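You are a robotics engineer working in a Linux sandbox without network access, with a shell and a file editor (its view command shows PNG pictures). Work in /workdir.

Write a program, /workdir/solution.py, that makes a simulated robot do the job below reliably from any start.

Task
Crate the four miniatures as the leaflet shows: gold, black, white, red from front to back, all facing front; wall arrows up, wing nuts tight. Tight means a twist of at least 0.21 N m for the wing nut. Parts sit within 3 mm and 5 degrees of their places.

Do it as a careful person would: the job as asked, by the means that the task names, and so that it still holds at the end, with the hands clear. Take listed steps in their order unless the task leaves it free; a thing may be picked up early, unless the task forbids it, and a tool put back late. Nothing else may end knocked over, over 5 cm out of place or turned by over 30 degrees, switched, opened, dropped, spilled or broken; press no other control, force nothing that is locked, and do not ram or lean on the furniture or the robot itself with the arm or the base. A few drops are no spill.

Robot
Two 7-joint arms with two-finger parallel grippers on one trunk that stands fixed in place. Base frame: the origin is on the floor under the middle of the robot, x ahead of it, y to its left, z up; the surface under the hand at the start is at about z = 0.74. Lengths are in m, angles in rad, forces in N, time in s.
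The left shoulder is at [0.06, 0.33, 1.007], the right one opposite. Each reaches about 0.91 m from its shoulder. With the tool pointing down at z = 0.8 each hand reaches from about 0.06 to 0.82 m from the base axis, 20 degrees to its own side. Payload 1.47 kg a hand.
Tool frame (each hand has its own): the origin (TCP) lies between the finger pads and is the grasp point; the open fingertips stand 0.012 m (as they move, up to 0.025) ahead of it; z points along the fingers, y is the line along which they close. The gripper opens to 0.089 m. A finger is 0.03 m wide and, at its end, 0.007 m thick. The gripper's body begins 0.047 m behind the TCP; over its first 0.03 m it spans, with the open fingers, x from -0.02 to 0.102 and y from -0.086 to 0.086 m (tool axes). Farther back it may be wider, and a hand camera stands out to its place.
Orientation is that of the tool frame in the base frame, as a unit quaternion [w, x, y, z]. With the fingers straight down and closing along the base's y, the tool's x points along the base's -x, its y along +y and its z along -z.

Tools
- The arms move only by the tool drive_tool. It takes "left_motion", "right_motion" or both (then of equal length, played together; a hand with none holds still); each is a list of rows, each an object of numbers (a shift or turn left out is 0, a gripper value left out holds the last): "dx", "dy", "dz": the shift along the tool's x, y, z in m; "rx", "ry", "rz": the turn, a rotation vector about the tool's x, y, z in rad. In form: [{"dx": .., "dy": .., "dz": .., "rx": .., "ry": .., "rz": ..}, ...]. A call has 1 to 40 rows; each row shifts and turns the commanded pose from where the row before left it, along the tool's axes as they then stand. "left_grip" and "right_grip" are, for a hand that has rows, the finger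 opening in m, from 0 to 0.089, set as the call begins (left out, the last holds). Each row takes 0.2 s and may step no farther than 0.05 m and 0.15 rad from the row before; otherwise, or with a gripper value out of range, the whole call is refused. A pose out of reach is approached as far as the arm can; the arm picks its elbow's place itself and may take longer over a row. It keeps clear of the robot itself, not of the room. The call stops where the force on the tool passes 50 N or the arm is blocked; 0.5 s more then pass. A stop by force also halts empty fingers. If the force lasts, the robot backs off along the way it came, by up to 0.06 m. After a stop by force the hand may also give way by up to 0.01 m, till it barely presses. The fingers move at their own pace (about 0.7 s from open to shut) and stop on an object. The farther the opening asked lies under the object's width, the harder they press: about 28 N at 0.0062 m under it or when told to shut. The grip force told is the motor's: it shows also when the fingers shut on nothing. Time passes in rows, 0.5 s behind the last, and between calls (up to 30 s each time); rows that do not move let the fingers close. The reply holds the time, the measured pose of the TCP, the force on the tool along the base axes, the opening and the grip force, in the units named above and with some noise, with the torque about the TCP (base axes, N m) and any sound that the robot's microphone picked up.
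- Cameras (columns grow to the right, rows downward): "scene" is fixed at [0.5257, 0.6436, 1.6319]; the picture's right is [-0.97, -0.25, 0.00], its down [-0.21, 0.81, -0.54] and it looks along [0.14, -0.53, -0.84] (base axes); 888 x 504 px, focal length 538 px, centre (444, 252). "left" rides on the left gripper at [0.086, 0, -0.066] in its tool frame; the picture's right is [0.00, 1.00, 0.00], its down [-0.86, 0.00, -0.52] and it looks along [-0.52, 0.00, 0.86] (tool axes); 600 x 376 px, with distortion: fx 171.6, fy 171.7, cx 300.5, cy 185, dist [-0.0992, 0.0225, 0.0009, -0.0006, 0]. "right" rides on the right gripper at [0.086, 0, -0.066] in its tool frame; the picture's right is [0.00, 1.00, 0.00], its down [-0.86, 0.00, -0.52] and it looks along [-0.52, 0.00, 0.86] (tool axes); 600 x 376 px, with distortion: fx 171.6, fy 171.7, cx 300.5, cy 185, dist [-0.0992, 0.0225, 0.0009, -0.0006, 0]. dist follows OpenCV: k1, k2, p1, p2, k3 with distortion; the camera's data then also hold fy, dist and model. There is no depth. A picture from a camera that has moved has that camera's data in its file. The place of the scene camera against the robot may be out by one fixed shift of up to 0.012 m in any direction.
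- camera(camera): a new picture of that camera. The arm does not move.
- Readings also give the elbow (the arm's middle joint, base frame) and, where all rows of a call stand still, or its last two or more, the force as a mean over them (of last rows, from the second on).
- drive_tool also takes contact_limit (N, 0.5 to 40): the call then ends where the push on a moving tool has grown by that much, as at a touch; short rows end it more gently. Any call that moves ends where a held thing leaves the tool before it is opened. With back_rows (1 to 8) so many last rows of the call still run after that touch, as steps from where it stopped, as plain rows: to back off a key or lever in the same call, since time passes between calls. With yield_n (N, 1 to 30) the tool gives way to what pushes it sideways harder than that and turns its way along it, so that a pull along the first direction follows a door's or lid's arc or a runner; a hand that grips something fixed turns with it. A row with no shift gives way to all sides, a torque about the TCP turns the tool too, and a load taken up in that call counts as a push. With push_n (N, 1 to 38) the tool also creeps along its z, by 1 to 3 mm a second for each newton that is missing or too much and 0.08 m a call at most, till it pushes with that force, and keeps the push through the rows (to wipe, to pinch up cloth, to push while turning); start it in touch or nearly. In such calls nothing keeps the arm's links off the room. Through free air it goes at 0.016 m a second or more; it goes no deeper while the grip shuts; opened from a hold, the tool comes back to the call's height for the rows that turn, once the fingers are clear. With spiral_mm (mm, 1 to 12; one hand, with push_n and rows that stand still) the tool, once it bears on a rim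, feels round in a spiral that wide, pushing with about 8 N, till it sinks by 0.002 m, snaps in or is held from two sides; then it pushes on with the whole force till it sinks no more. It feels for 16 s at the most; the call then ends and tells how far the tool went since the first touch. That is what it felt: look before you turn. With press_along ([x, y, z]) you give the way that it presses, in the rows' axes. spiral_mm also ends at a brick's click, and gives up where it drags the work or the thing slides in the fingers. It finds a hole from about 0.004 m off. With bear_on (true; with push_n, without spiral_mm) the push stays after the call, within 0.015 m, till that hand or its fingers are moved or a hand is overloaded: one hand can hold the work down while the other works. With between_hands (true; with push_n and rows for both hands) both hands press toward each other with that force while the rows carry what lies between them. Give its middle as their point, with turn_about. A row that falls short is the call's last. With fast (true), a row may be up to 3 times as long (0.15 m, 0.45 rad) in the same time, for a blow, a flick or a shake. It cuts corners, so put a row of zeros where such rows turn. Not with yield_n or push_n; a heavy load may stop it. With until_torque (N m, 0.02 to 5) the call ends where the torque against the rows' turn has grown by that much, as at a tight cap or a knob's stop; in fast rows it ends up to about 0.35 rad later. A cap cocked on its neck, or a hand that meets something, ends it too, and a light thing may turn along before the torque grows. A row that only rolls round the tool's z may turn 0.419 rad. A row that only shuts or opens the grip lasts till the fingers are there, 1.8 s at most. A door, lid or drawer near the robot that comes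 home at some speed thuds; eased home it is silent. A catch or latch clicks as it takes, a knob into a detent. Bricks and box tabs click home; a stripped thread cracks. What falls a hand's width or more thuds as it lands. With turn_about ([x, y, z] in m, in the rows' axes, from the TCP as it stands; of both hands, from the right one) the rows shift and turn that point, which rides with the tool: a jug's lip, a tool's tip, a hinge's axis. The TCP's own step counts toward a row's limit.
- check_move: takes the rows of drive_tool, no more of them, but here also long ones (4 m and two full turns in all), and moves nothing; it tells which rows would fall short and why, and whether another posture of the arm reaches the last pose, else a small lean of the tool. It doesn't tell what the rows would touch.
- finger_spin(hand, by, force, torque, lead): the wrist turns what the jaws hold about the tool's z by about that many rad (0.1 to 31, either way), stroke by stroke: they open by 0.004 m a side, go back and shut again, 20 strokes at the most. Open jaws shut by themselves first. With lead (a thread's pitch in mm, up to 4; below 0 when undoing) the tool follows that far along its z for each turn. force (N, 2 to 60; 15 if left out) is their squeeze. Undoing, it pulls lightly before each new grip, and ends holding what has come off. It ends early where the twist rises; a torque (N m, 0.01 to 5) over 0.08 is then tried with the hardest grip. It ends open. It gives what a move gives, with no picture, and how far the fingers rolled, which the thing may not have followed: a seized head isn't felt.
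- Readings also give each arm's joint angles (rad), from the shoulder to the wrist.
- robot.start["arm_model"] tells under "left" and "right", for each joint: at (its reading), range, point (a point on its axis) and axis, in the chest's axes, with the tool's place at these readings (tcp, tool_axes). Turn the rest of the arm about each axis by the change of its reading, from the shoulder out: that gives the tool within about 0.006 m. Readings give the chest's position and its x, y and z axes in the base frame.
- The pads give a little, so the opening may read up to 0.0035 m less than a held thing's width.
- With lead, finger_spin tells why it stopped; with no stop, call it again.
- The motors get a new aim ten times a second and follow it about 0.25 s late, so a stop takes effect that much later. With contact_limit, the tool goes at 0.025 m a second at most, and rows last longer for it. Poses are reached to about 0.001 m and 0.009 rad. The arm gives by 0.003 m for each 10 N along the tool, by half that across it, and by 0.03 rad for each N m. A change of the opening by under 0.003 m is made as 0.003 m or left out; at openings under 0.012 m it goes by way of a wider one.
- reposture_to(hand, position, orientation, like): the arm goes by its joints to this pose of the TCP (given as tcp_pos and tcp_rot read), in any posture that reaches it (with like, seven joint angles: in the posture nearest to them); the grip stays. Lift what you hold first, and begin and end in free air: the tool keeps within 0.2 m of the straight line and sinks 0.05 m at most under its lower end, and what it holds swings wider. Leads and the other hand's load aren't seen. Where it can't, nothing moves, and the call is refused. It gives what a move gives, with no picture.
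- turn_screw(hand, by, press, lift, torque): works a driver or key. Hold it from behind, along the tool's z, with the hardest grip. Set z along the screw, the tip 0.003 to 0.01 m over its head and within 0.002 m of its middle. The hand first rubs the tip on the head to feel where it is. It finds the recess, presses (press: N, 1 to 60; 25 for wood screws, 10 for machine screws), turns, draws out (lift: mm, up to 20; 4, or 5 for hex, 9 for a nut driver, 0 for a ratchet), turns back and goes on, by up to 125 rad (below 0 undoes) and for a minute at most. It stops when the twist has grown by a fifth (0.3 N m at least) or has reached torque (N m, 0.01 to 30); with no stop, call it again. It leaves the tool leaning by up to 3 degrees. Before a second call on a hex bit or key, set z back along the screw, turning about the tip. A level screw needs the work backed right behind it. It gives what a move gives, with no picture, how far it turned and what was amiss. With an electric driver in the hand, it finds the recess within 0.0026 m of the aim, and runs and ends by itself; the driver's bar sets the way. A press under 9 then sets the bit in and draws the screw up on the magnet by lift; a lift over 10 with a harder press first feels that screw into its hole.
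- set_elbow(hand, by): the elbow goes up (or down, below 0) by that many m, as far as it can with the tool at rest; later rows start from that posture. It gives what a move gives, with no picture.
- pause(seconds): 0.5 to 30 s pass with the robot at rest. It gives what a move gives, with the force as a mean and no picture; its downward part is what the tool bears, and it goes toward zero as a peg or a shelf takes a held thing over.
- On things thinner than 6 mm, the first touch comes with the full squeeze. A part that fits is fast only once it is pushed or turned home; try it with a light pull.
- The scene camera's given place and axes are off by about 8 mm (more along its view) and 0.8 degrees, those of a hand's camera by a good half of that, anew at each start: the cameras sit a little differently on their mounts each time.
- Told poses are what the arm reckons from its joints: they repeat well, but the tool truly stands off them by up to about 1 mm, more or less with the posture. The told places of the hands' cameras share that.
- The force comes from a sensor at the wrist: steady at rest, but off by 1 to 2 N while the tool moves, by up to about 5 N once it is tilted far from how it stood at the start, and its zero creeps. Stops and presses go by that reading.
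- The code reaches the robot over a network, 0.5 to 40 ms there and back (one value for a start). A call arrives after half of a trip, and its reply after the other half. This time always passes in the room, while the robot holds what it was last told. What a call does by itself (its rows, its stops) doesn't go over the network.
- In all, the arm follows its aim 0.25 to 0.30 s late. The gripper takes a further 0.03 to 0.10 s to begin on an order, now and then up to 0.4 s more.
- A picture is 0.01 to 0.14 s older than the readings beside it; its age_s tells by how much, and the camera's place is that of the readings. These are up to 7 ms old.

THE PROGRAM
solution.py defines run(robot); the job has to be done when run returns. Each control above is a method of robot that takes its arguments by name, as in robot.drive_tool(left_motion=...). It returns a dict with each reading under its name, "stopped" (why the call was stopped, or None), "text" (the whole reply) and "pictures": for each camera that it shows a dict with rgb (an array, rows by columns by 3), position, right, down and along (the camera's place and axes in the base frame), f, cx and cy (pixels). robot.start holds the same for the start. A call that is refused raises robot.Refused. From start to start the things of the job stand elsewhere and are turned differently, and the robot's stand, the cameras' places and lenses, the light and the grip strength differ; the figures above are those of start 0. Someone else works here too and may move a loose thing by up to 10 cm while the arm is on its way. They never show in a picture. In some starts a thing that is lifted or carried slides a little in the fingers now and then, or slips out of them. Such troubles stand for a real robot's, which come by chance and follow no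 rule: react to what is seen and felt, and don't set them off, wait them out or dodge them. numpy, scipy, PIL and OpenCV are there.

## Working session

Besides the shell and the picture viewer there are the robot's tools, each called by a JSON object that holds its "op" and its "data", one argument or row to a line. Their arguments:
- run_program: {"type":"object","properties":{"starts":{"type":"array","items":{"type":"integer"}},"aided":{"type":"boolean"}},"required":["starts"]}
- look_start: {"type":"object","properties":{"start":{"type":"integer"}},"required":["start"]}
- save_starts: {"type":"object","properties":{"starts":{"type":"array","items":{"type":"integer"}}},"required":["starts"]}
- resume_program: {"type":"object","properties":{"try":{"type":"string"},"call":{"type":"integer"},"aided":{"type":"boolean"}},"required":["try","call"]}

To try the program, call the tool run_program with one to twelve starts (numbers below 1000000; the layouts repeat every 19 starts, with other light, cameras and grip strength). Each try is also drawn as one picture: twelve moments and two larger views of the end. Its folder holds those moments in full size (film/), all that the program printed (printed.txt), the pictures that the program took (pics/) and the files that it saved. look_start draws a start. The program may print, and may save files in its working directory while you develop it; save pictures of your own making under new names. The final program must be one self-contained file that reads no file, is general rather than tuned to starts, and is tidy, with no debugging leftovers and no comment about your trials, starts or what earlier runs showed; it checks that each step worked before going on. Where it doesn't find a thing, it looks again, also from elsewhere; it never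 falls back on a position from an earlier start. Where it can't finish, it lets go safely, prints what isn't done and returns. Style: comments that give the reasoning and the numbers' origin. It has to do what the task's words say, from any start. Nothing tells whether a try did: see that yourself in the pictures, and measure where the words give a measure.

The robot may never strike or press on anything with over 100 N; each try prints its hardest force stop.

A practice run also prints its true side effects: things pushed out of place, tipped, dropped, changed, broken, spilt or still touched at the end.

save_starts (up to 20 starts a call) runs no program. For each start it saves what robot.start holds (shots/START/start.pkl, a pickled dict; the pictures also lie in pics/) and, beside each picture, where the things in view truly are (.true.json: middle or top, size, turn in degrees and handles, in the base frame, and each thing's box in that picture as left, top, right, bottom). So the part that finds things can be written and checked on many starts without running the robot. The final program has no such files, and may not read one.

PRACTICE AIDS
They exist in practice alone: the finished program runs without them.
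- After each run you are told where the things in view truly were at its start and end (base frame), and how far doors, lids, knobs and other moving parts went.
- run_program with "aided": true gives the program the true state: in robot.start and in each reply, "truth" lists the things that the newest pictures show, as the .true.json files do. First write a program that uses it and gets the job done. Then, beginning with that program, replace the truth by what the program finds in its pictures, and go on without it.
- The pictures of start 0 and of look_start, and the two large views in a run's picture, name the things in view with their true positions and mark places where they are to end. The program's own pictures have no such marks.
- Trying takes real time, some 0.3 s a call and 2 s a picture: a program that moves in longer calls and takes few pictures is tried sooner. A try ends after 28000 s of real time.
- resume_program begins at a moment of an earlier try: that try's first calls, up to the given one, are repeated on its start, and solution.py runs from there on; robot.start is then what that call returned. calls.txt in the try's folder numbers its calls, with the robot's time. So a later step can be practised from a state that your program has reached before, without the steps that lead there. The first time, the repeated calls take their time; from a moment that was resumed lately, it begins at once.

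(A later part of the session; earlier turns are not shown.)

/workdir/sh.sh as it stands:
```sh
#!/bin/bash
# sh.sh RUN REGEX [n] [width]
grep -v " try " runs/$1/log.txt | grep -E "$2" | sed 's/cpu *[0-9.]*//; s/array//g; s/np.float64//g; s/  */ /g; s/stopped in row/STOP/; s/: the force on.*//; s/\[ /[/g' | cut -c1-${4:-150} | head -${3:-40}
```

{"op": "resume_program", "data": {
  "try": "025_start62",
  "call": 285
}}

```text
start 62: the program ran to its end; ended at 686 s after 39 calls; force stops 0; side effects: none; picture: runs/027_start62/film.png
truly, at the start (base frame, m): gold framed miniature middle [0.467, 0.27, 0.794], turned -90.0 degrees; crate wall middle [0.547, 0.435, 0.805], turned -90.0 degrees; black framed miniature middle [0.307, 0.27, 0.794], turned -90.0 degrees; crate wall middle [0.467, 0.435, 0.805], turned -90.0 degrees; white framed miniature middle [0.547, 0.27, 0.794], turned -90.0 degrees; crate wall middle [0.387, 0.435, 0.805], turned -90.0 degrees; red framed miniature middle [0.387, 0.27, 0.794], turned -90.0 degrees; crate wall middle [0.307, 0.435, 0.805], turned -90.0 degrees; black foam comb middle [0.356, 0.002, 0.762], turned 11.0 degrees; blue foam comb middle [0.507, -0.05, 0.761], turned -90.0 degrees; lid batten middle [0.344, 0.193, 0.755], turned -2.0 degrees; black foam comb middle [0.245, -0.308, 0.759], turned 165.0 degrees; blue foam comb middle [0.583, -0.114, 0.761], turned -113.0 degrees; lid batten middle [0.297, 0.085, 0.755], turned 0.0 degrees; crate lid middle [0.48, -0.302, 0.763], turned 125.0 degrees; wing nut middle [0.327, -0.17, 0.758], turned 0.0 degrees
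truly, at the end (base frame, m): gold framed miniature middle [0.437, 0.085, 0.826], turned -89.0 degrees; crate wall middle [0.547, 0.435, 0.805], turned -90.0 degrees; black framed miniature middle [0.469, 0.085, 0.826], turned -90.0 degrees; crate wall middle [0.467, 0.433, 0.805], turned -90.0 degrees; white framed miniature middle [0.502, 0.085, 0.826], turned -89.0 degrees; crate wall middle [0.387, 0.435, 0.805], turned -90.0 degrees; red framed miniature middle [0.545, 0.255, 0.769], turned 73.0 degrees; crate wall middle [0.307, 0.435, 0.805], turned -90.0 degrees; black foam comb middle [0.486, 0.045, 0.784], turned -90.0 degrees; blue foam comb middle [0.507, -0.05, 0.761], turned -90.0 degrees; lid batten middle [0.344, 0.193, 0.755], turned -2.0 degrees; black foam comb middle [0.485, 0.125, 0.784], turned -90.0 degrees; blue foam comb middle [0.583, -0.114, 0.761], turned -113.0 degrees; lid batten middle [0.297, 0.085, 0.755], turned 0.0 degrees; crate lid middle [0.48, -0.302, 0.763], turned 125.0 degrees; wing nut middle [0.327, -0.17, 0.758], turned 0.0 degrees
```

```bash
cd /workdir && ./sh.sh 027_start62 "scoop|RACK|shut|lifted|SOUGHT|TROUB|Error|down|  v " 50
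```

```text
 620.6 RACK miniature red (2,) left cost 10.6 stages 9 tool z [0.68 0.2 -0.7 ] to [307.04 269.11 838.79]
 649.6 down [-0.83 0.91 -0.46 2.95 2.86 -3.8 ] [0.2 0.4 -0.4] None q3 0.13
 650.8 v 1 None
 650.8 scoop True [0.1 0.1 -0.3] 0.0393
 653.1 v 2 None
 653.1 scoop True [0.2 -0.2 -0.6] 0.0393
 655.4 v 3 None
 655.4 scoop True [0.2 0.4 -0.5] 0.0393
 657.8 v 4 None
 657.8 scoop True [0.4 0.3 -0.5] 0.0393
 660.1 v 5 None
 660.1 scoop True [0.2 0. -0.7] 0.0393
 661.8 v 6 None
 661.8 scoop True [0.5 -0.2 -0.6] 0.0393
 663.2 v 7 None
 663.2 scoop True [0.6 0.2 -0.2] 0.0393
 665.6 v 8 None
 665.6 scoop True [0.3 0.2 -0.5] 0.029
 666.6 shut 0.0 [0.3 0.2 -0.5] 21.1
 670.0 TROUBLE the miniature is not where it should be
 686.0 SOUGHT miniature [540.96 254.14 755.73] (([502.32, 267.91, 767.09]), ([0. , 1. , 0.02])) [9, 10, 11, 12, 13]
 686.0 NO RACK miniature red
```

```bash
cd /workdir && python t17.py runs/027_start62 1:150,100,450,376 2:150,100,450,376 4:150,100,450,376 6:150,100,450,376 7:150,100,450,376 9:150,60,450,336 && cat t17.py | head -30
```

```text
# show views of a run: python t17.py RUNDIR n[:x0,y0,x1,y1] ...
from dev import *
d=sys.argv[1]; ims=[]
for n in sys.argv[2:]:
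    n,*b=n.split(':'); e=pickle.load(open('%s/views/%03d.pkl'%(d,int(n)),'rb')); im=bgr(e['rgb'])
    if b: x0,y0,x1,y1=map(int,b[0].split(',')); im=cv2.resize(im[y0:y1,x0:x1],None,fx=600/(x1-x0),fy=600/(x1-x0),interpolation=cv2.INTER_CUBIC)
    ims.append(im)
sheet(ims,2,'v/a.png',1,[a.split(':')[0] for a in sys.argv[2:]])
```

View /workdir/v/a.png

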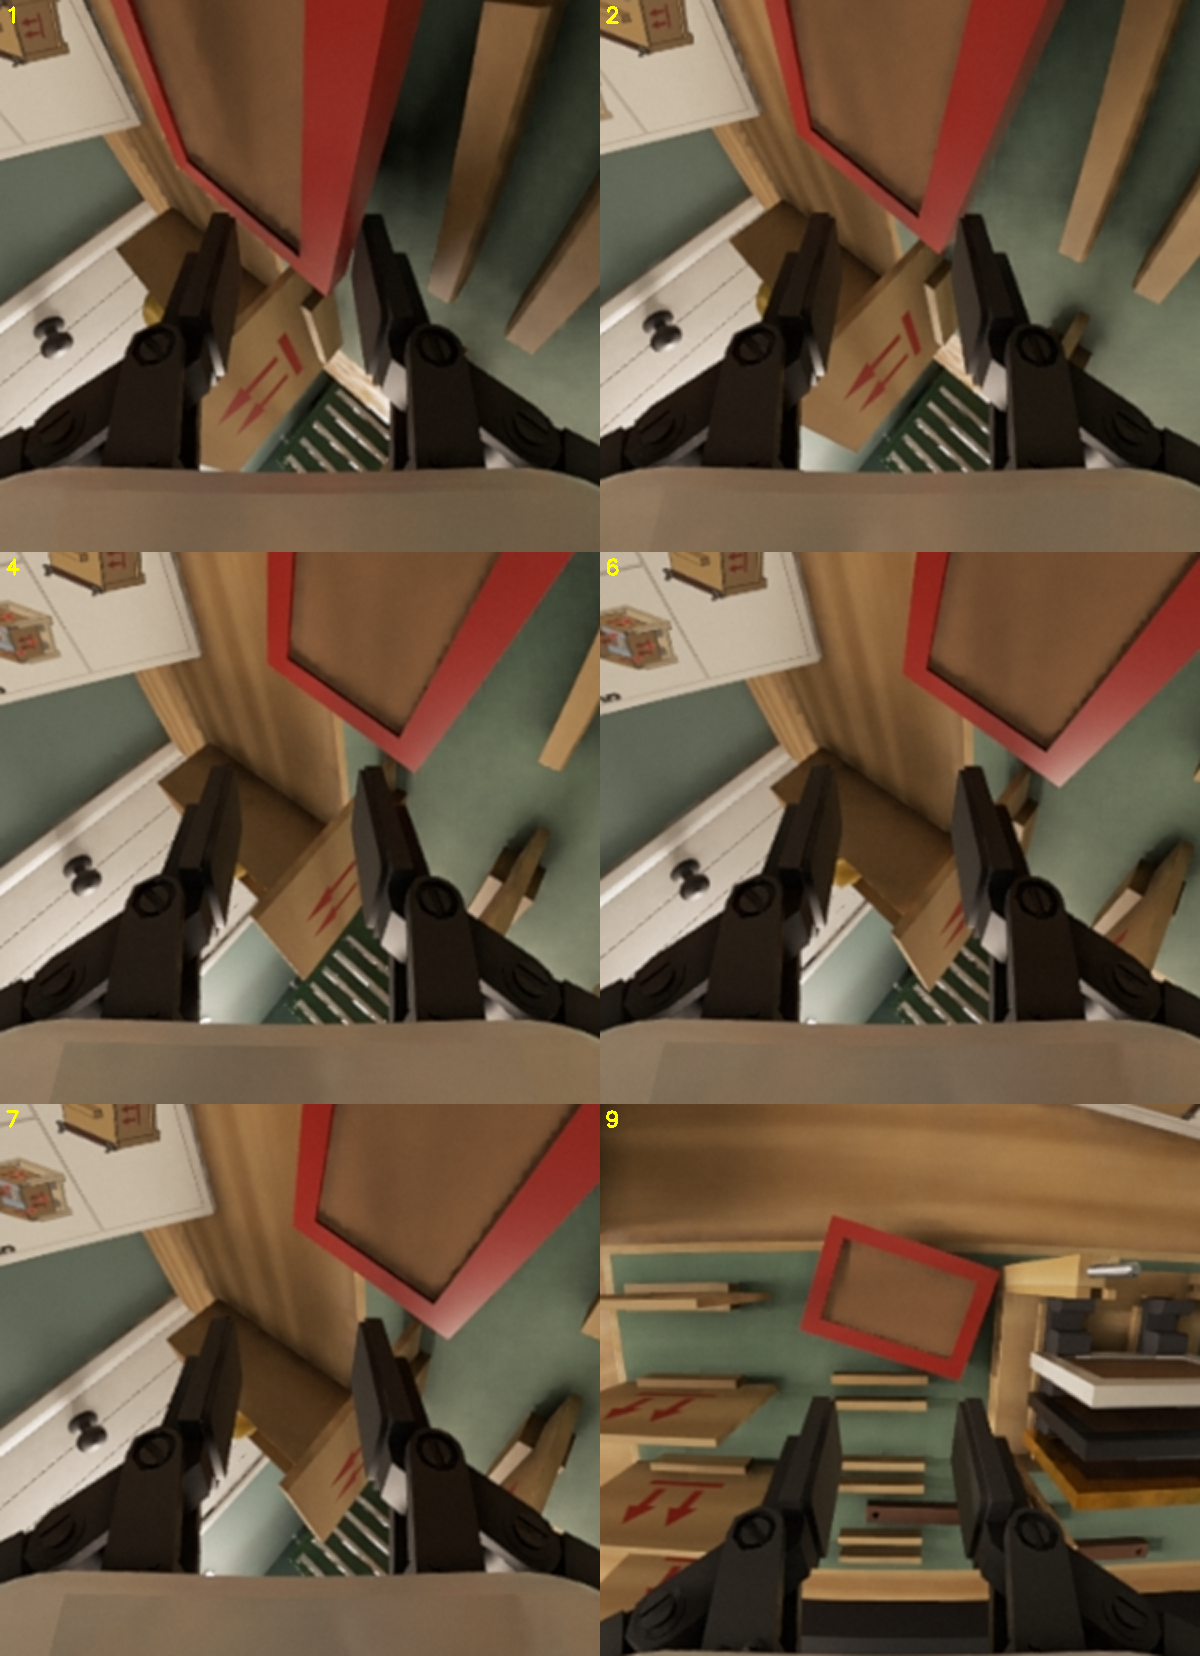

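```bash
cd /workdir && sed -n 1,400p src/50_find.py | grep -n "def \|^class " ; sed -n '/^def resting/,/^def name_frames/p' src/50_find.py | head -230
```

```text
20:def features(view):
25:def likeness(view, *names):
36:class Chart:
40:    def __init__(self, frame, xs, ys, cell, views, known=()):
46:    def draw(self, layers, height):
57:    def oddness(self, height):
70:    def mean(self, values, shown, kernel, doubt=0.15):
76:    def rectangles(self, inner, outer, shown, size, yaws, allowed, count, border=8 * MM):
95:def find_board(views, height):
98:    def layers(view):
109:def mat_colour(views, board):
123:def resting(kind, roll):
131:def nearest_views(views, point, count=3):
136:def agreement(thing, views, things):
148:def overhangs(thing, board):
153:def rests_plainly(thing, board):
161:def slack_at_rest(thing, askew=False):
171:def bed(thing, board):
186:def settle(kind, place, views, board, things):
201:def search(kind, chart, board, things, allowed, count):
217:def settle_nut(place, views, board, things):
229:    def match(pose):
258:def search_nuts(chart, board, things, allowed, count):
270:def bench_edges(views, board):
283:def face_features(thing, view, things, spots, normal):
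294:def face_colour(thing, views, things, xs, ys, zs, normal):
301:def name_frames(frames, views, things):
315:def frame_evidence(frame, views, things):
331:def wall_evidence(wall, views, things):
339:def rack_places(kind, board):
def resting(kind, roll):
    """A part's pose over the middle of the spot on which it rests, and its size as it lies."""
    rolled = turn(x=roll * DEG)
    corners = apply(rolled, SHAPES[kind].corners)
    low, high = corners.min(0), corners.max(0)
    return shift(*-(low + high)[:2] / 2, -low[2]) @ rolled, high - low


def nearest_views(views, point, count=3):
    showing = [v for v in views if v.inside(v.pixels(point), 25) and not v.covered([])[tuple(np.int32(v.pixels(point))[::-1])]]
    return sorted(showing, key=lambda v: np.linalg.norm(v.camera[:3, 3] - point))[:count]


def agreement(thing, views, things):
    """How much of a part's outline has its colour, less what has it just outside."""
    inside, outside = [], []
    for view in views:
        body, bare = view.outline(thing), ~view.covered([t for t in things if t is not thing and t.kind != "board"])
        like = 1 - likeness(view, *GROUND) if thing.kind == "nut" else likeness(view, *PAINT[thing.kind])
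        inside.append(like[body & bare])
        outside.append(like[view.outline(thing, grow=4) & ~view.outline(thing, grow=1) & bare])
    inside, outside = np.concatenate(inside), np.concatenate(outside)
    return inside.sum() / (len(inside) + 20) - outside.sum() / (len(outside) + 20)


def overhangs(thing, board):
    corners = apply(inverse(board.pose) @ thing.pose, thing.shape.corners)
    return (np.abs(corners[:, :2]) / MM - MAT).max() > BOARD_RIM


def rests_plainly(thing, board):
    """Whether a part stands or lies on the board or over its edge, in a way in which its kind does by itself."""
    pose = inverse(board.pose) @ thing.pose
    tilts = np.abs(pose[2, 1:3]) if len(RESTS.get(thing.kind, ())) > 1 else pose[2, 2]
    allowed = 25 if overhangs(thing, board) and thing.kind in RESTS else 6      # a rack's play allows 4.5 degrees
    return apply(pose, thing.shape.corners)[:, 2].min() < 3 * MM and np.max(tilts) > np.cos(allowed * DEG) and abs(pose[2, 0]) < 0.09


def slack_at_rest(thing, askew=False):
    """How far a fit may move a part that lies about.  On the board it lies level;
    over the board's edge it may be askew: rolled, or lying lower."""
    if thing.kind not in RESTS:     # in a rack it is held across, leans a little, and can slide along
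        return np.array((0.01, 0.001, 0.0007, 0.01, 0.003, 0.005))
    sunk, rolled = (0.004, 0.1) if askew else (0.0007, 0.005)
    upright = np.abs(thing.pose[2, :3]) > 0.7
    return np.r_[np.where(upright, sunk, 0.004), np.where(upright, 0.05, [rolled, rolled / 3, rolled / 3])]


def bed(thing, board):
    """A fit leaves a part up to 1 mm in or over the board; this lays it level on it.
    A nut's body lies on the board or on the bench; if it has rolled onto a wing, level jaws still take it."""
    if thing.kind == "nut":
        pose = inverse(board.pose) @ thing.pose
        (x, y, _), body = apply(pose, [(0, 0, 9 * MM), (0, 0, NUT_BODY / 2 * MM)])
        ground = -BOARD_THICK * MM * ((np.abs(body[:2]) / MM - MAT).max() > BOARD_RIM)
        roll, yaw = (0, yaw_of(pose)) if pose[2, 2] > 0.7 else (90, np.arctan2(pose[0, 2], -pose[1, 2]))
        thing.pose = board.pose @ flat(x, y, ground, yaw) @ resting("nut", roll)[0]
    elif not overhangs(thing, board):
        up = thing.pose[:3, :3].T @ board.pose[:3, 2]
        pose = thing.pose @ about_middle(thing, turn(*np.cross(np.round(up), up)))
        thing.pose = shift(z=-apply(inverse(board.pose) @ pose, thing.shape.corners)[:, 2].min()) @ pose


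def settle(kind, place, views, board, things):
    """Tries each way in which a part may lie at this place.  Returns the best as (score, thing)."""
    tries, odds = [], []
    for roll, spin in itertools.product(RESTS[kind], (0, 90) if kind in ("lid", "crate") else (0,)):
        thing = Thing(kind, place @ turn(z=spin * DEG) @ resting(kind, roll)[0])
        tries.append(thing)
        if overhangs(thing, board) and kind not in ("lid", "crate"):
            # With one side on the bench, 9 mm lower, it is rolled by about 20 degrees.
            tries += [Thing(kind, place @ shift(z=-6 * MM) @ resting(kind, roll + 18 * side)[0]) for side in SIDES]
        odds += [0.85 if roll else 1.0] * (len(tries) - len(odds))      # in doubt, it is right side up
    scores = [fit(views, [t], {t: slack_at_rest(t, overhangs(t, board))}, things, (7, 4, 2))[0][0]
              * agreement(t, views, things) * odd for t, odd in zip(tries, odds)]
    return max(scores), tries[np.argmax(scores)]


def search(kind, chart, board, things, allowed, count):
    """The likeliest parts of a kind in a chart, best first.  The colour gives places;
    the model's edges then tell the exact pose, and which side is up."""
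    height = {"lid": LID_THICK, "crate": FLOOR}.get(kind, SHAPES[kind].bounds[1, 2] / MM * 0.7) * MM
    inner, shown = chart.draw(lambda view: [likeness(view, *PAINT[kind])], height)
    places = chart.rectangles(inner, 1 - inner, shown, resting(kind, 0)[1][:2], np.arange(0, 180, 5) * DEG,
                              allowed, count + 1)
    found = []
    for score, place in places:
        if score > 0.15 and len(found) < count:
            # True parts score 0.3 to 0.85, patches of like colour up to 0.2.
            score, thing = settle(kind, place, nearest_views(chart.views, place[:3, 3], 4), board, things)
            found += [thing] * int(score > 0.25)
    return found


def settle_nut(place, views, board, things):
    """The nut near a place, as (score, thing).  It is bright metal that mirrors the mat, so it is told
    by being unlike its surroundings: each way it may lie is drawn as each camera would see it on the
    ground, and the best matches are fitted by their edges."""
    x, y, _ = apply(inverse(board.pose), place[:3, 3])
    outside = max(abs(x) / MM - MAT[0], abs(y) / MM - MAT[1]) - BOARD_RIM
    ground = board.pose @ shift(x, y, -np.clip(outside / 2, 0, BOARD_THICK) * MM)
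    maps = []
    for view in views:
        odd, shown = Chart(ground, (-0.05, 0.0505), (-0.05, 0.0505), MM, [view], things).oddness(0)
        maps.append((odd - 0.45) * shown)

    def match(pose):
        """The score for each shift by up to 12 mm."""
        total = 0
        for view, odd in zip(views, maps):
            eye, mask = apply(inverse(ground), view.camera[:3, 3]), np.zeros((77, 77), np.uint8)
            for solid in SHAPES["nut"].solids:
                rays = apply(pose, solid.corners) - eye
                cells = (eye - rays * eye[2] / rays[:, 2:])[:, 1::-1] / MM + 38
                cv2.fillConvexPoly(mask, cv2.convexHull(np.int32(cells * 16)), 1, shift=4)
            total = total + cv2.matchTemplate(odd, np.float32(mask), cv2.TM_CCORR)
        return total / len(views)

    tries = []
    for roll, yaws in ((0, range(0, 180, 15)), (90, range(0, 360, 15))):
        rest, matches = resting("nut", roll)[0], []
        for yaw in yaws:
            scores = match(turn(z=yaw * DEG) @ rest)
            row, column = np.unravel_index(scores.argmax(), scores.shape)
            matches.append((scores.max(), flat((row - 12) * MM, (column - 12) * MM, 0, yaw * DEG) @ rest))
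        for _, pose in sorted(matches, key=lambda m: -m[0])[:2]:
            nut = Thing("nut", ground @ pose)
            slack = slack_at_rest(nut, overhangs(nut, board)) * [0.5, 0.5, 0.5, 3, 3, 3]
            slack[3:] = slack[3:].clip(0.1 if roll else 0, None)        # lying, it rocks on its round body
            (support, _), = fit(views, [nut], {nut: slack}, things, (3, 2, 2))
            cover = match(inverse(ground) @ nut.pose)[12, 12]
            tries.append((support ** 2 * max(cover, 0) ** 0.5 / 10, nut))
    return max(tries, key=lambda t: t[0])


def search_nuts(chart, board, things, allowed, count):
    odd, shown = chart.oddness(4 * MM)
    cells = apply(chart.frame @ shift(z=6 * MM), chart.grid).reshape(-1, 3)
    bare = np.all([t.shape.clearance(apply(inverse(t.pose), cells), 0.01) > 5 * MM for t in things], axis=0).reshape(odd.shape)
    found = []
    for score, place in chart.rectangles(odd, 1 - odd, shown * bare, (0.02, 0.02), np.zeros(1), allowed & bare, count + 5):
        views = nearest_views(chart.views, place[:3, 3])
        if score > 0.25 and views and all(gap(place, nut.pose)[0] > 0.018 for _, nut in found):
            found.append(settle_nut(place, views, board, things + [nut for score, nut in found if score > 0.2]))
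    return sorted(found, key=lambda f: -f[0])


def bench_edges(views, board):
    """Where the bench ends in front of the board and on its right, there at the room's wall (board's frame)."""
    chart = Chart(board.pose, (-0.4, 0.15), (-0.9, 0.4), 4 * MM, views)
    wood, shown = chart.draw(lambda view: [likeness(view, "bench", "wood")], -BOARD_THICK * MM)
    edges = []
    for axis, (places, across) in enumerate(((chart.xs, chart.ys), (chart.ys, chart.xs))):
        beside = np.abs(across) < MAT[1 - axis] * MM
        seen, wooden = (a.compress(beside, 1 - axis).sum(1 - axis) for a in (shown, wood * shown))
        ended = (wooden < 0.25 * seen) & (places < -(MAT[axis] + BOARD_RIM + 20) * MM)
        edges.append(places[ended].max(initial=places[0]))
    return edges


def face_features(thing, view, things, spots, normal):
    """The colour features at spots (mm) on a part's face; NaN where the picture doesn't show them."""
    pose = view.to_camera(thing)
    points = apply(pose, np.reshape(spots, (-1, 3)) * MM)
    pixels = view.project(points)
    # At a glancing angle the face would be only a few pixels deep.
    facing = -points @ pose[:3, :3] @ normal / (points ** 2).sum(1) > 1.2
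    shown = facing & view.inside(pixels) & ~view.hidden(points, [t for t in things if t is not thing])
    return np.where(shown[:, None], view.colours(pixels, features(view).transpose(1, 2, 0)), np.nan)


def face_colour(thing, views, things, xs, ys, zs, normal):
    """The median colour features of a patch (mm) on a part's face, or None if no picture shows it."""
    spots = list(itertools.product(xs, ys, zs))
    seen = np.vstack([face_features(thing, view, things, spots, normal) for view in views] + [np.zeros((0, 3))])
    return np.nanmedian(seen, axis=0) if np.isfinite(seen[:, 0]).sum() >= len(spots) / 2 else None


def name_frames(frames, views, things):
```

```bash
cd /workdir && for s in 62 65 56 72; do echo == $s; ./sh.sh 023_start$s "closer|ASIDE|TROUB|MOVE nut|SOUGHT|confirm|TIGHT" 400 170 | awk '/MOVE nut|closer|ASIDE nut/{f=1} f' | tail -22; done
```

```text
== 62
1068.8 closer 0.49 [328.02 -366.08 746.26] -> [328.15 -365.54 746.85] x [0.85 -0.53 -0.01] z [-0.53 -0.85 0.03] [136, 137, 138]
1078.8 closer 0.32 [333.68 -258.12 754.81] -> [335.38 -255.79 755.35] x [0.22 0.97 -0.01] z [0.97 -0.22 -0.03] [139, 140, 141]
1088.3 closer 0.36 [327.44 -170.56 757.81] -> [326.7 -170.24 758.42] x [1. -0. 0.] z [-0. -0. 1.] [142, 143, 144]
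1088.3 MOVE nut None right cost 0.0 lean 0 open 0.017 0.017 5 5 from [326.7 -170.24 757.79]
1094.7 confirm 0.67 150 [-0.38 0.05 -0.02 -0.89 -0.03 37.58] views 145
1273.8 TIGHT after 5.69 turns
1285.3 closer 0.17 [327.85 -220.77 757.98] -> [327.36 -228.08 755.45] x [0.46 -0.87 -0.19] z [-0.88 -0.47 -0.01] [151, 152, 153]
1285.3 TROUBLE the nut is not where it should be [None, None] [0.032, 0.0191]
1299.3 SOUGHT nut [327.85 -220.77 757.98] (([327.41, -228.29, 754.3 ]), ([-0.11, 0.99, -0.12])) [154, 155, 156, 157]
1309.4 closer 0.16 [327.41 -228.29 754.3 ] -> [326.53 -228.46 754.94] x [0.54 -0.84 0.04] z [-0.84 -0.54 -0.08] [158, 159, 160]
1309.4 TROUBLE the nut is not where it should be [None, None] [0.032, 0.0191]
1323.5 SOUGHT nut [327.41 -228.29 754.3 ] (([326.68, -220.16, 757.64]), ([-0., -0., 1.])) [161, 162, 163, 164]
1333.8 closer 0.15 [326.68 -220.16 757.64] -> [328.68 -231.83 754.85] x [0.25 -0.97 0.03] z [-0.96 -0.25 -0.09] [165, 166, 167]
1333.8 TROUBLE the nut is not where it should be [None, None] [0.032, 0.0191]
1347.0 SOUGHT nut [326.68 -220.16 757.64] (([328.33, -227.95, 756.09]), ([-0.09, 0.99, 0.07])) [168, 169, 170, 171]
1356.9 closer 0.17 [328.33 -227.95 756.09] -> [326.91 -228.79 755.97] x [0.51 -0.86 -0.08] z [-0.86 -0.51 0.06] [172, 173, 174]
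1356.9 TROUBLE the nut is not where it should be [None, None] [0.032, 0.0191]
1371.0 SOUGHT nut [328.33 -227.95 756.09] (([326.76, -220.47, 757.87]), ([-0., -0., 1.])) [175, 176, 177, 178]
1381.0 closer 0.17 [326.76 -220.47 757.87] -> [327.23 -228.78 755.57] x [0.55 -0.83 0.11] z [-0.83 -0.55 -0.02] [179, 180, 181]
1381.0 TROUBLE the nut is not where it should be [None, None] [0.032, 0.0191]
== 65
2070.7 confirm 0.54 178 [1.16 -0.07 1.72 0.51 25.99 0.03] views 205
2096.8 TROUBLE the right arm found no way [None, None] [0.0319, 0.0315]
2134.3 SOUGHT nut [446.5 -185.35 754.92] (([448.77, -186.02, 755.49]), ([0.19, 0.98, 0.08])) [206, 207, 208, 209]
2145.3 closer 0.40 [448.77 -186.02 755.49] -> [448.24 -184.41 756.13] x [0.03 -1. -0.01] z [-0.99 -0.03 0.14] [210, 211, 212]
2145.3 ASIDE nut True 90 right cost 6.0 from [448.24 -184.41 755.05] to [447.48 -185.03 752.75]
2163.4 confirm 0.56 176 [1.73 -0.28 1.03 0.82 6.21 -0.02] views 213
2189.1 TROUBLE the right arm found no way [None, None] [0.0319, 0.0315]
2226.7 SOUGHT nut [447.62 -186.08 755.12] (([449.45, -186.72, 755.27]), ([0.12, 0.99, 0.05])) [214, 215, 216, 217]
2237.6 closer 0.40 [449.45 -186.72 755.27] -> [448.94 -185.8 755.86] x [-0.13 -0.99 0. ] z [-0.98 0.13 0.13] [218, 219, 220]
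2237.6 ASIDE nut True 90 right cost 6.0 from [448.94 -185.8 755.05] to [447.48 -185.03 752.75]
2256.0 confirm 0.55 178 [0.88 -0.02 1.44 0.67 69.71 0.01] views 221
2293.1 TROUBLE the nut has left the fingers [None, None] [0.0319, 0.0]
2308.2 SOUGHT nut [447.33 -187.11 755.05] (([465.17, -232.39, 757.46]), ([0. , -0.03, 1. ])) [222, 223, 224, 225]
2319.5 closer 0.22 [465.17 -232.39 757.46] -> [464.84 -231.56 757.3 ] x [0.97 0.25 0. ] z [0. -0. 1.] [226, 227, 228]
2319.5 MOVE nut None right cost 0.0 lean 0 open 0.017 0.017 5 5 from [464.84 -231.56 757.25]
2326.4 confirm 0.46 151 [-0.45 0.55 0.07 -0.1 -0.03 3.95] views 229
2335.4 TROUBLE the nut is not where it should be [None, None] [0.0319, 0.0163]
2348.2 SOUGHT nut [464.27 -231.14 757.25] (([464.65, -231.24, 757.62]), ([-0., 0., 1.])) [230, 231, 232, 233]
2360.2 closer 0.23 [464.65 -231.24 757.62] -> [463.8 -232.92 757.33] x [1. 0.07 -0. ] z [0. 0.03 1. ] [234, 235, 236]
2360.2 MOVE nut None right cost 0.0 lean 0 open 0.017 0.017 5 5 from [463.8 -232.92 757.25]
2366.8 confirm 0.44 152 [-0.9 0.18 0.02 -0.08 -0.03 51.34] views 237
2375.9 TROUBLE the nut is not where it should be [None, None] [0.0319, 0.0163]
== 56
1679.8 SOUGHT nut [437.93 -129.97 757.37] (([532.89, -97.48, 757.39]), ([-0. , -0.01, 1. ])) [208, 209, 210, 211]
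1690.1 closer 0.61 [532.89 -97.48 757.39] -> [532.93 -97.6 758.08] x [-0.12 0.99 0. ] z [0.01 0. 1. ] [212, 213, 214]
1690.1 MOVE nut None left cost 0.0 lean 0 open 0.017 0.017 11 5 from [532.93 -97.6 757.55]
1705.8 confirm 0.81 150 [0.29 -0.07 0.05 0.63 0.01 -3.11] views 215
2016.2 TIGHT after 6.02 turns
2018.9 ASIDE nut True 90 right cost 6.0 from [477.63 -203.04 755.35] to [436.87 -135.44 753.05]
2029.3 confirm 0.64 156 [-0.7 0.33 0.9 -0.54 53.8 -0.03] views 241
2075.7 closer 0.46 [440.13 -135.33 760.57] -> [435.82 -134.54 757.88] x [0.26 0.97 -0. ] z [0.01 -0. 1. ] [242, 243, 244]
2075.7 MOVE nut None left cost 0.0 lean 0 open 0.017 0.017 11 5 from [435.82 -134.54 757.55]
2090.9 confirm 0.76 136 [-0.45 0.64 -0.14 -0.08 0.06 -2.11] views 245
2327.3 TIGHT after 6.06 turns
2330.0 ASIDE nut True 90 right cost 6.0 from [506.77 -332.28 755.35] to [436.87 -135.44 753.05]
2339.8 confirm 0.61 156 [0.02 0.14 1.21 -0.78 -1.57 0.01] views 263
2386.3 closer 0.49 [440.44 -135.36 761.58] -> [437.72 -135.55 757.88] x [-0.15 0.99 0. ] z [0.01 0. 1. ] [264, 265, 266]
2386.3 MOVE nut None right cost 0.0 lean 0 open 0.017 0.017 11 6 from [437.72 -135.55 757.55]
2400.3 confirm 0.78 150 [-0.58 -0.21 -0.12 0.27 0.06 12.1 ] views 267
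2409.5 TROUBLE the nut has left the fingers [None, 'STOP 6 (right hand): the held thing left the tool; the commanded pose is now the measured one'] [0.0188, 0.0]
2426.0 SOUGHT nut [438.01 -136.09 757.55] (([438.35, -135.11, 757.4 ]), ([0. , -0.01, 1. ])) [268, 269, 270, 271]
2435.8 closer 0.44 [438.35 -135.11 757.4 ] -> [438.24 -134.96 758.19] x [-0.16 0.99 -0. ] z [0.02 0.01 1. ] [272, 273, 274]
2435.8 MOVE nut None right cost 0.0 lean 0 open 0.017 0.017 11 6 from [438.24 -134.96 757.55]
2449.9 confirm 0.79 150 [-0.66 0.1 -0.09 0.16 0.02 4.31] views 275
2649.8 TIGHT after 6.04 turns
== 72
1459.3 TIGHT after 5.69 turns
1462.0 ASIDE nut True 90 right cost 6.0 from [442.19 -197.29 755.29] to [406.12 -135.16 752.99]
1469.2 confirm 0.52 156 [-0.32 0.15 -0.02 -0.5 -19.44 0.03] views 165
1517.9 closer 0.43 [409.53 -135.02 759.88] -> [405.25 -135.8 757.6 ] x [-0.31 0.95 0. ] z [0.02 0.01 1. ] [166, 167, 168]
1517.9 MOVE nut None left cost 0.0 lean 0 open 0.017 0.017 11 5 from [405.25 -135.8 757.49]
1533.0 confirm 0.76 150 [0.69 0.07 0.1 -0.45 0.01 0.54] views 169
1725.2 TIGHT after 5.69 turns
1728.0 ASIDE nut True 90 right cost 6.0 from [443.67 -301.67 755.29] to [406.12 -135.16 752.99]
1737.7 confirm 0.58 156 [0.27 0.13 0.63 -0. 0.78 0.01] views 175
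1786.7 closer 0.00 [409.45 -135.15 759.67] -> [396.57 -142.78 757.43] x [1. -0.05 0. ] z [-0. -0. 1.] [176, 177, 178]
1786.7 TROUBLE the nut is not where it should be [None, None] [0.0191, 0.046]
1798.2 SOUGHT nut [409.45 -135.15 759.67] (([375.95, -143.02, 758.67]), ([0.03, -0.02, 1. ])) [179, 180, 181, 182]
1810.4 closer 0.33 [375.95 -143.02 758.67] -> [376.16 -142.99 758.24] x [0.97 0.23 0.07] z [-0.07 0.02 1. ] [183, 184, 185]
1810.4 MOVE nut None left cost 0.0 lean 0 open 0.017 0.017 5 5 from [376.16 -142.99 757.49]
1820.2 confirm 0.74 136 [-0.93 0. -0.25 0.41 -0.09 20.32] views 186
2049.8 TIGHT after 5.68 turns
2052.6 ASIDE nut True 90 right cost 6.0 from [500.5 -323. 755.29] to [406.12 -135.16 752.99]
2063.8 confirm 0.55 156 [0.17 0.21 -0.25 -0.46 -17.14 0.02] views 200
2112.1 closer 0.47 [409.13 -135.39 760.84] -> [404.08 -135.64 757.52] x [-0.23 0.97 0. ] z [0.02 0. 1. ] [201, 202, 203]
2112.1 MOVE nut None right cost 0.0 lean 0 open 0.017 0.017 11 6 from [404.08 -135.64 757.49]
2126.9 confirm 0.63 153 [-0.4 -0.44 -0.07 0.09 -0.05 -8.12] views 204
2325.6 TIGHT after 5.70 turns
```

```bash
cd /workdir && python t17.py runs/023_start62 151:220,110,380,230 152:220,110,380,230 153:220,110,380,230 142:220,110,380,230 && cp v/a.png v/b.png && python t17.py runs/023_start65 226:220,110,380,230 227:220,110,380,230 228:220,110,380,230 229:220,140,380,260 && python -c "
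import cv2,numpy as np
a=cv2.imread('v/a.png');b=cv2.imread('v/b.png');cv2.imwrite('v/a.png',cv2.resize(np.hstack([b,a]),None,fx=.6,fy=.6,interpolation=cv2.INTER_AREA))"; sed -n 1,75p src/50_find.py; ./sh.sh 023_start65 "." 2000 200 | awk '$1>2326 && $1<2337'; ./sh.sh 023_start65 "." 2000 220 | awk '$1>2070 && $1<2098' | head -12
```

```text
# ------------------------------------------------------------------ finding things

# A colour is told by three logarithms against the mat's colour in the same camera, which takes
# out light and colour cast: green, red over green, blue over green.  Middle and spread of each:
COLOURS = {
    "mat": ((-0.05, 0.0, 0.0), (0.35, 0.05, 0.05)),
    "bench": ((-0.05, 0.43, -0.24), (0.25, 0.06, 0.06)),
    "wood": ((0.38, 0.34, -0.17), (0.22, 0.06, 0.06)),
    "black comb": ((-0.6, 0.21, 0.18), (0.3, 0.06, 0.06)),
    "blue comb": ((0.15, -0.19, 0.42), (0.45, 0.08, 0.09)),
    "batten": ((-0.4, 0.46, -0.03), (0.3, 0.08, 0.08)),
    "paper": ((0.7, 0.22, 0.08), (0.25, 0.06, 0.08)),
    "gold": ((0.2, 0.45, -0.8), (0.5, 0.12, 0.25)),
    "red": ((-0.4, 1.0, 0.09), (0.5, 0.3, 0.1)),
}


def features(view):
    red, green, blue = np.log((cv2.GaussianBlur(view.rgb, (0, 0), 0.7) + 3) / np.float32(view.mount.colour + 3)).transpose(2, 0, 1)
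    return np.array([green, red - green, blue - green])


def likeness(view, *names):
    """For each pixel, how likely it has one of these colours rather than another."""
    if view.likely is None:
        seen = features(view).transpose(1, 2, 0)
        scores = {name: np.exp(-0.5 * (((seen - np.float32(middle)) / np.float32(spread)) ** 2).sum(-1))
                  for name, (middle, spread) in COLOURS.items()}
        total = sum(scores.values()) + 0.003        # the rest is "none of them"
        view.likely = {name: score / total for name, score in scores.items()}
    return sum(view.likely[name] for name in names)


class Chart:
    """A level grid, in which several pictures are laid over each other.
    What the known things or the fingers cover is left out."""

    def __init__(self, frame, xs, ys, cell, views, known=()):
        self.frame, self.cell, self.views = frame, cell, views
        self.xs, self.ys = np.arange(*xs, cell), np.arange(*ys, cell)
        self.grid = np.stack(np.meshgrid(self.xs, self.ys, [0.0], indexing="ij"), -1)[:, :, 0]
        self.bare = [np.float32(~view.covered(known)) for view in views]

    def draw(self, layers, height):
        """The mean of each view's layers at that height, near views counting most, and where any shows it."""
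        total, weights = 0.0, 1e-9
        for view, bare in zip(self.views, self.bare):
            points = apply(inverse(view.camera) @ self.frame @ shift(z=height), self.grid)
            pixels = view.project(points)
            weight = view.inside(pixels) * view.colours(pixels, bare) / np.linalg.norm(points, axis=-1) ** 3
            total = total + weight * np.array([view.colours(pixels, np.float32(a)) for a in layers(view)])
            weights = weights + weight
        return *np.float32(total / weights), np.float32(weights > 1)

    def oddness(self, height):
        """How far each cell's colour is from its surroundings (0 to 1), and where it is shown.
        The board's rim and the wood's grain run along the chart's axes, so a median along
        one of them keeps these and loses only small things.  Shade counts little."""
        *layers, shown = self.draw(features, height)
        layers, distances = np.array(layers), []
        for axis in (1, 2):
            index = np.arange(layers.shape[axis])
            copies = [layers.take(index + round(k * 0.009 / self.cell), axis, mode="clip") for k in range(-4, 5)]
            distances.append((((layers - np.median(copies, axis=0)).T / (0.4, 0.07, 0.07)).T ** 2).sum(0))
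        distance = np.min(distances, axis=0)
        return np.float32(distance / (distance + 1)), shown

    def mean(self, values, shown, kernel, doubt=0.15):
        """The values' mean under the kernel; it shrinks where little of the kernel is shown."""
        kernel = np.float32(kernel / kernel.sum())
        total, count = (cv2.filter2D(a, -1, kernel, borderType=cv2.BORDER_CONSTANT) for a in (values * shown, shown))
        return total / (count * (1 - doubt) + doubt)

2326.4 confirm 0.46 151 [-0.45 0.55 0.07 -0.1 -0.03 3.95] views 229
2333.1 down [0.21 -0.52 0.51 -3.97 -0.5 4.32] [-0.1 0.1 0.9] None q3 -0.01
2334.1 shut 13.7 [-0.3 0.2 0.6] 28.0
2335.4 TROUBLE the nut is not where it should be [None, None] [0.0319, 0.0163]
2070.7 confirm 0.54 178 [1.16 -0.07 1.72 0.51 25.99 0.03] views 205
2077.8 down [-0.31 0.03 2.14 4. 0.01 4.03] [0. 0.3 0.7] None q3 -0.02
2079.4 shut 31.5 [-0.2 0.7 3.3] 28.2
2085.9 go failed right [0.39 -0.25 -0.02 2.28 -0.01 1.11 -2.77] [0.98 -0.16 0. 2.48 -1.19 1.47 2.34] None
2091.6 go failed right [0.73 -0.64 -0.61 2.65 0.16 0.81 -1.19] [0.98 -0.16 0. 2.48 -1.19 1.47 2.34] stopped (right hand): the arm was blocked (forearm on something outside); the commanded pose is now the measured one
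2094.2 go failed right [0.71 -0.68 -0.56 2.57 0.14 0.93 -1.14] [0.98 -0.16 0. 2.48 -1.19 1.47 2.34] None
2096.8 TROUBLE the right arm found no way [None, None] [0.0319, 0.0315]
```

View /workdir/v/a.png

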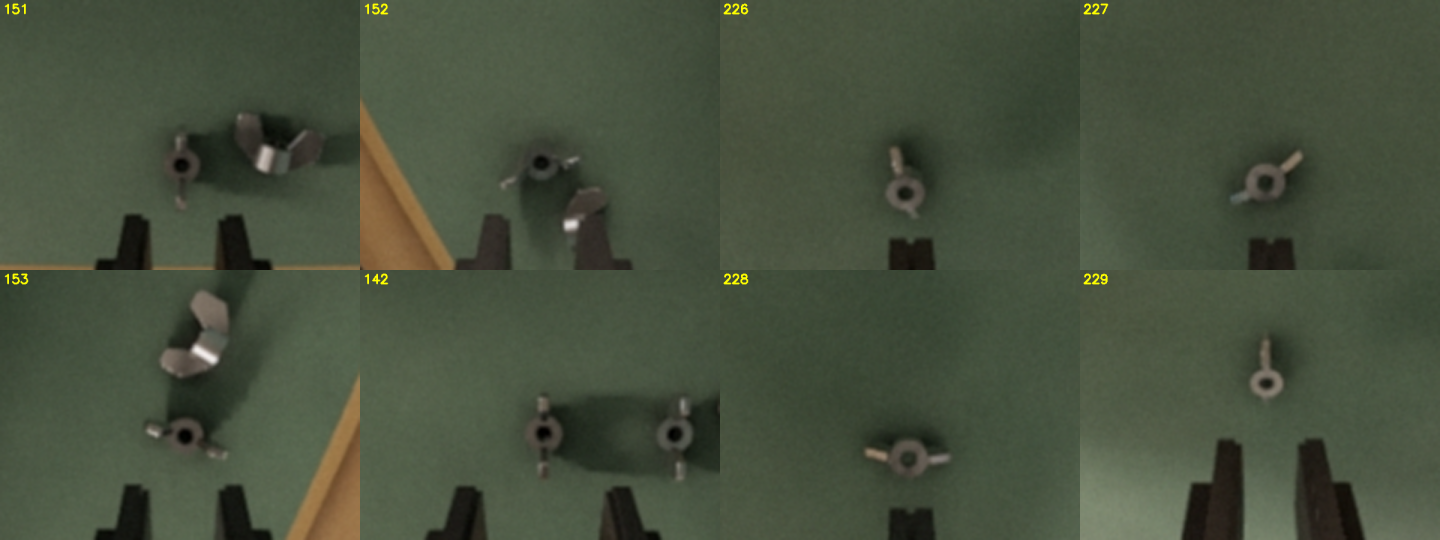

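```bash
cd /workdir && awk '{for(i=1;i<=NF;i++) if($i+0>2078 && $i+0<2093 && $i ~ /^[0-9]+\.[0-9]/){print; break}}' runs/023_start65/calls.txt | cut -c1-260 | head -12; grep -c "REFUSED" runs/023_*/log.txt | tr '\n' ' '; grep -h "REFUSED" runs/023_*/log.txt | cut -c1-260 | head -5; grep -h "go failed" runs/02[23]_*/log.txt | cut -c1-200; sed -n '/RESTS/,+3p' src/20_shapes.py src/50_find.py | head -12; sed -n '/def nut_shape/,/^$/p' src/20_shapes.py; grep -n "NUT_" src/20_shapes.py
```

```text
1063 2079.4 s drive_tool
1064 2081.3 s drive_tool
1065 2085.9 s drive_tool
1066 2088.5 s drive_tool
1067 2091.6 s reposture_to
runs/023_start54/log.txt:0 runs/023_start55/log.txt:0 runs/023_start56/log.txt:0 runs/023_start57/log.txt:0 runs/023_start60/log.txt:0 runs/023_start62/log.txt:0 runs/023_start64/log.txt:0 runs/023_start65/log.txt:0 runs/023_start66/log.txt:0 runs/023_start67/log.txt:0 runs/023_start69/log.txt:0 runs/023_start72/log.txt:0  397.1 cpu 31.3 go failed right [ 0.74  0.09  0.02  2.3  -1.28  0.44  2.95] [-0.09 -0.54  0.    2.24 -0.    1.44 -0.09] None
1038.7 cpu 78.2 go failed right [ 0.31 -0.82 -0.03  2.7   1.06  0.99 -1.92] [ 0.79 -0.53  0.    2.69 -1.16  0.63  1.65] None
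2085.9 cpu146.7 go failed right [ 0.39 -0.25 -0.02  2.28 -0.01  1.11 -2.77] [ 0.98 -0.16  0.    2.48 -1.19  1.47  2.34] None
2091.6 cpu146.8 go failed right [ 0.73 -0.64 -0.61  2.65  0.16  0.81 -1.19] [ 0.98 -0.16  0.    2.48 -1.19  1.47  2.34] stopped (right hand): the arm was blocked (forearm on something outside); the co
2094.2 cpu146.8 go failed right [ 0.71 -0.68 -0.56  2.57  0.14  0.93 -1.14] [ 0.98 -0.16  0.    2.48 -1.19  1.47  2.34] None
2178.1 cpu151.6 go failed right [ 0.37 -0.25 -0.01  2.28 -0.    1.11 -2.81] [ 0.98 -0.16  0.    2.48 -1.19  1.47  2.34] None
2180.7 cpu151.7 go failed right [ 0.38 -0.27 -0.01  2.19 -0.    1.23 -2.81] [ 0.98 -0.16  0.    2.48 -1.19  1.47  2.34] None
2186.5 cpu151.7 go failed right [ 0.72 -0.66 -0.59  2.6   0.15  0.87 -1.14] [ 0.98 -0.16  0.    2.48 -1.19  1.47  2.34] stopped (right hand): the arm was blocked (forearm on something outside); the co
2270.7 cpu157.0 go failed right [ 0.37 -0.25  0.    2.27  0.    1.11 -2.71] [ 0.98 -0.16  0.    2.48 -1.19  1.47  2.34] None
2275.9 cpu157.0 go failed right [ 0.55 -0.35 -0.37  2.37  0.23  1.16 -1.78] [ 0.98 -0.16  0.    2.48 -1.19  1.47  2.34] stopped (right hand): the held thing left the tool; the commanded pose is now th
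 411.2 cpu 36.4 go failed left [ 0.33  0.72  0.07  0.81 -0.05  1.62 -1.19] [ 0.37  0.71  0.    0.82 -0.    1.61 -1.21] stopped (left hand): the held thing left the tool; the commanded pose is now the 
1004.4 cpu 80.8 go failed right [ 0.24  0.31  0.01  1.98 -0.01  0.85 -0.98] [ 0.99 -0.07  0.    2.42 -1.18  1.47  2.36] None
1007.0 cpu 80.8 go failed right [ 0.23  0.26  0.01  1.93 -0.01  0.95 -0.98] [ 0.99 -0.07  0.    2.42 -1.18  1.47  2.36] None
1328.1 cpu 90.8 go failed right [ 0.23  0.09  0.05  2.28 -0.01  0.77 -1.13] [ 0.85  0.04  0.    2.41 -1.29  1.34  2.43] None
1330.7 cpu 90.8 go failed right [ 0.23  0.02  0.05  2.23 -0.01  0.89 -1.14] [ 0.85  0.04  0.    2.41 -1.29  1.34  2.43] None
1333.3 cpu 90.8 go failed right [ 0.23 -0.03  0.05  2.17 -0.    1.01 -1.14] [ 0.85  0.04  0.    2.41 -1.29  1.34  2.43] None
RESTS = {"black comb": (0, 90, -90, 180), "blue comb": (0, 90, -90, 180), "batten": (0, 90),
         "lid": (0,), "crate": (0,), "nut": (0, 90)}


    tilts = np.abs(pose[2, 1:3]) if len(RESTS.get(thing.kind, ())) > 1 else pose[2, 2]
    allowed = 25 if overhangs(thing, board) and thing.kind in RESTS else 6      # a rack's play allows 4.5 degrees
    return apply(pose, thing.shape.corners)[:, 2].min() < 3 * MM and np.max(tilts) > np.cos(allowed * DEG) and abs(pose[2, 0]) < 0.09

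    if thing.kind not in RESTS:     # in a rack it is held across, leans a little, and can slide along
        return np.array((0.01, 0.001, 0.0007, 0.01, 0.003, 0.005))
    sunk, rolled = (0.004, 0.1) if askew else (0.0007, 0.005)
    upright = np.abs(thing.pose[2, :3]) > 0.7
def nut_shape():
    wing = [(5.5, 1), (14.5, 7), (16, 16), (14.5, 18), (10, 18), (5, 8)]
    wings = [slab([(x * side, z) for x, z in wing], (-1.25, 1.25)) for side in SIDES]
    return Shape([rod(0, 0, 6.8, (0, NUT_BODY))] + wings, ring(0, 0, NUT_BODY, 3.2) + ring(0, 0, 0, 3.2, -1),
                 spacing=1.5)

119:NUT_BODY = 8.0
174:    return Shape([rod(0, 0, 6.8, (0, NUT_BODY))] + wings, ring(0, 0, NUT_BODY, 3.2) + ring(0, 0, 0, 3.2, -1),
```

```bash
cd /workdir && cat t23.py | head -30; cat sub.py; sed -n 1,40p t15.py; ls runs/023_start62 | tr '\n' ' '
```

```text
from dev import *
def loadrun(d,name='survey',upto=None):
    s=pickle.load(open(d+'/%s.pkl'%name,'rb')); M={h:Thing('mount',s['mounts'][h][0]) for h in s['mounts']}
    for h in M: M[h].colour=s['mounts'][h][1]
    T=[]
    for e in s['things']:
        t=Thing(e['kind'],e['pose']); t.hand,t.colour,t.seat=e['hand'],e['colour'],e['seat']; T.append(t)
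    def view(n):
        e=pickle.load(open('%s/views/%03d.pkl'%(d,n),'rb')); v=mkview(e,M[e['h']]); v.n=n; return v
    return s,M,T,view
if __name__=='__main__':
  for d in sorted(glob.glob('runs/022_*')):
    s,M,T,view=loadrun(d); V=[view(n) for n in range(2,14)]
    B,C=[[t for t in T if t.kind==k][0] for k in('board','crate')]
    z0=B.pose[2,3]; out=[]
    for h in ('left','right'):
        W=[v for v in V if v.hand==h]; f0=W[0].focal.copy(); P=[t.pose for t in T]+[M[h].pose]; row=[]
        for k in (0.99,1,1.01):
            for t,p in zip(T+[M[h]],P): t.pose=p
            for v in W: v.focal=f0*k
            sup=fit(W,[C,B]+[v.gripper for v in W],{C:LEVEL,B:LEVEL,M[h]:MOUNT_SLACK},T,(3,2,2))
            row+=['%.1f/%.1f %.3f'%(B.pose[2,3]*1e3-749,C.pose[2,3]*1e3-749,(sup[0][0]+sup[1][0])/2)]
        for t,p in zip(T+[M[h]],P): t.pose=p
        out.append(h[0]+' f%.1f '%f0[0]+' | '.join(row))
    print(d[-2:],'%.1f'%(z0*1e3-749),*out)
def sub(path,a,b,cnt=1):
    path='/workdir/src/'+path; s=open(path).read(); assert s.count(a)>=1,(path,a); open(path,'w').write(s.replace(a,b,cnt))
def cut(path,a,b,new):
    p='/workdir/src/'+path; s=open(p).read(); i=s.index(a); j=s.index(b,i) if b else len(s); open(p,'w').write(s[:i]+new+s[j:])
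# offline planning test: t15.py RUNDIR... (uses survey.pkl)
from t14 import *
exec(open('src/x_dev.py').read().replace("with open('log.txt','a') as f: print(","print(").replace(",file=f)",")").replace("Arm.view=_v",""))
import dev; dev.note=lambda *a: print(*a) if a[0][0]!=' ' and a[0] not in('SAVE','HOME','PULL') and (V or a[0]!='MOVE') and not (a[0]=='ASIDE' and a[1]=='nut' and a[2] and not V) else None
V=os.environ.get('V')
def cell(i,path):
    r=R(); r.start=pickle.load(open('shots/%d/start.pkl'%(i%19),'rb')); c=Packer(r); restore(c,path); return c
class Dry(Packer):
    def pick(s,p,m): s.p=p; p.move=m; p.stray=False; p.seat=None
    def set_down(s,arm,goal,way):
        p=s.p; p.pose=goal if abs(goal[2,2]-.94)>.02 or p.kind!='nut' else flat(*goal[:2,3],s.board.pose[2,3],yaw_of(goal))
        if p.kind in TIPPED and abs(goal[2,:3]).max()<.99:
            r=90*round(np.arctan2(*p.pose[2,1:3])/(np.pi/2)-.01*np.sign(p.pose[2,1])); p.pose=flat(*p.middle[:2],s.board.pose[2,3],yaw_of(p.pose))@resting(p.kind,r)[0]
        p.stray=p.kind in RACK_DEPTH and goal[2,2]<.9
    def look_closer(s,p): p.vague=False; bed(p,s.board)
    def leave(s,p,m): p.seat=inverse(s.crate.pose)@shift(z=-LET_GO[p.kind]*MM)@m.goal; s.arrange(); return True
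    def look_at(s,*a): return []
    def follow_crate(s,*a): pass
    def start_thread(s,a,p,seat): p.seat=seat; s.arrange()
    def screw_down(s,p): p.tight=True
    def persist(s,f,*a): return f(*a)
    def insert(s,a,way,place,entry,enough):
        p=s.p; m=p.move; a.held=p; p.hand=a.hand; p.pose=inverse(m.hold.pose)
        low=a.linkage.solve(way.poses[0],way.angles); th=np.vstack([a.hull(way.angles),a.hull(low)]); pt=place()[:3,3]+(0,0,entry)
        for q in itertools.islice(s.room.watch_postures(a.other,pt,th),4):
            r=s.room.route(a.other,a.other.park,q,[(gripper_shape(.04),np.eye(4))],a.hull(way.angles))
            if r: break
        else: print('   NO WATCH',p.kind)
        a.held=p.hand=None; return True
    def drag(s,p,g):
        m=s.room.best_move(p,p.pose,[g@p.seat]); m or print('   NO DRAG'); s.arrange([s.crate],[g])
if __name__=='__main__':
  for d in sys.argv[1:]:
    n=int(d.split('start')[1]); c=cell(n,d+'/survey.pkl'); c.__class__=Dry; print('layout',n%19,d); t0=time.time()
    for t,k in zip(c.parts('miniature'),('black','red','gold','white')): t.colour=k
    if d[-2:]=='45': c.parts('nut')[3].pose=flat(.5849,-.4033,.74,-1.7)@resting('nut',90)[0]
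    for t in c.things:
        if t.kind in GRIPS or t.kind=='crate': bed(t,c.board)
    try: c.fill(c.crate.pose)
    except Exception as e: print('  FAIL',19-len(c.pending()),repr(e) if isinstance(e,Trouble) else traceback.format_exc()[-300:])
calls.txt end.pkl film film.png log.txt pics printed.txt solution.py step0.pkl step1.pkl step10.pkl step11.pkl step12.pkl step13.pkl step14.pkl step15.pkl step2.pkl step3.pkl step4.pkl step5.pkl step6.pkl step7.pkl step8.pkl step9.pkl survey.pkl views 
```

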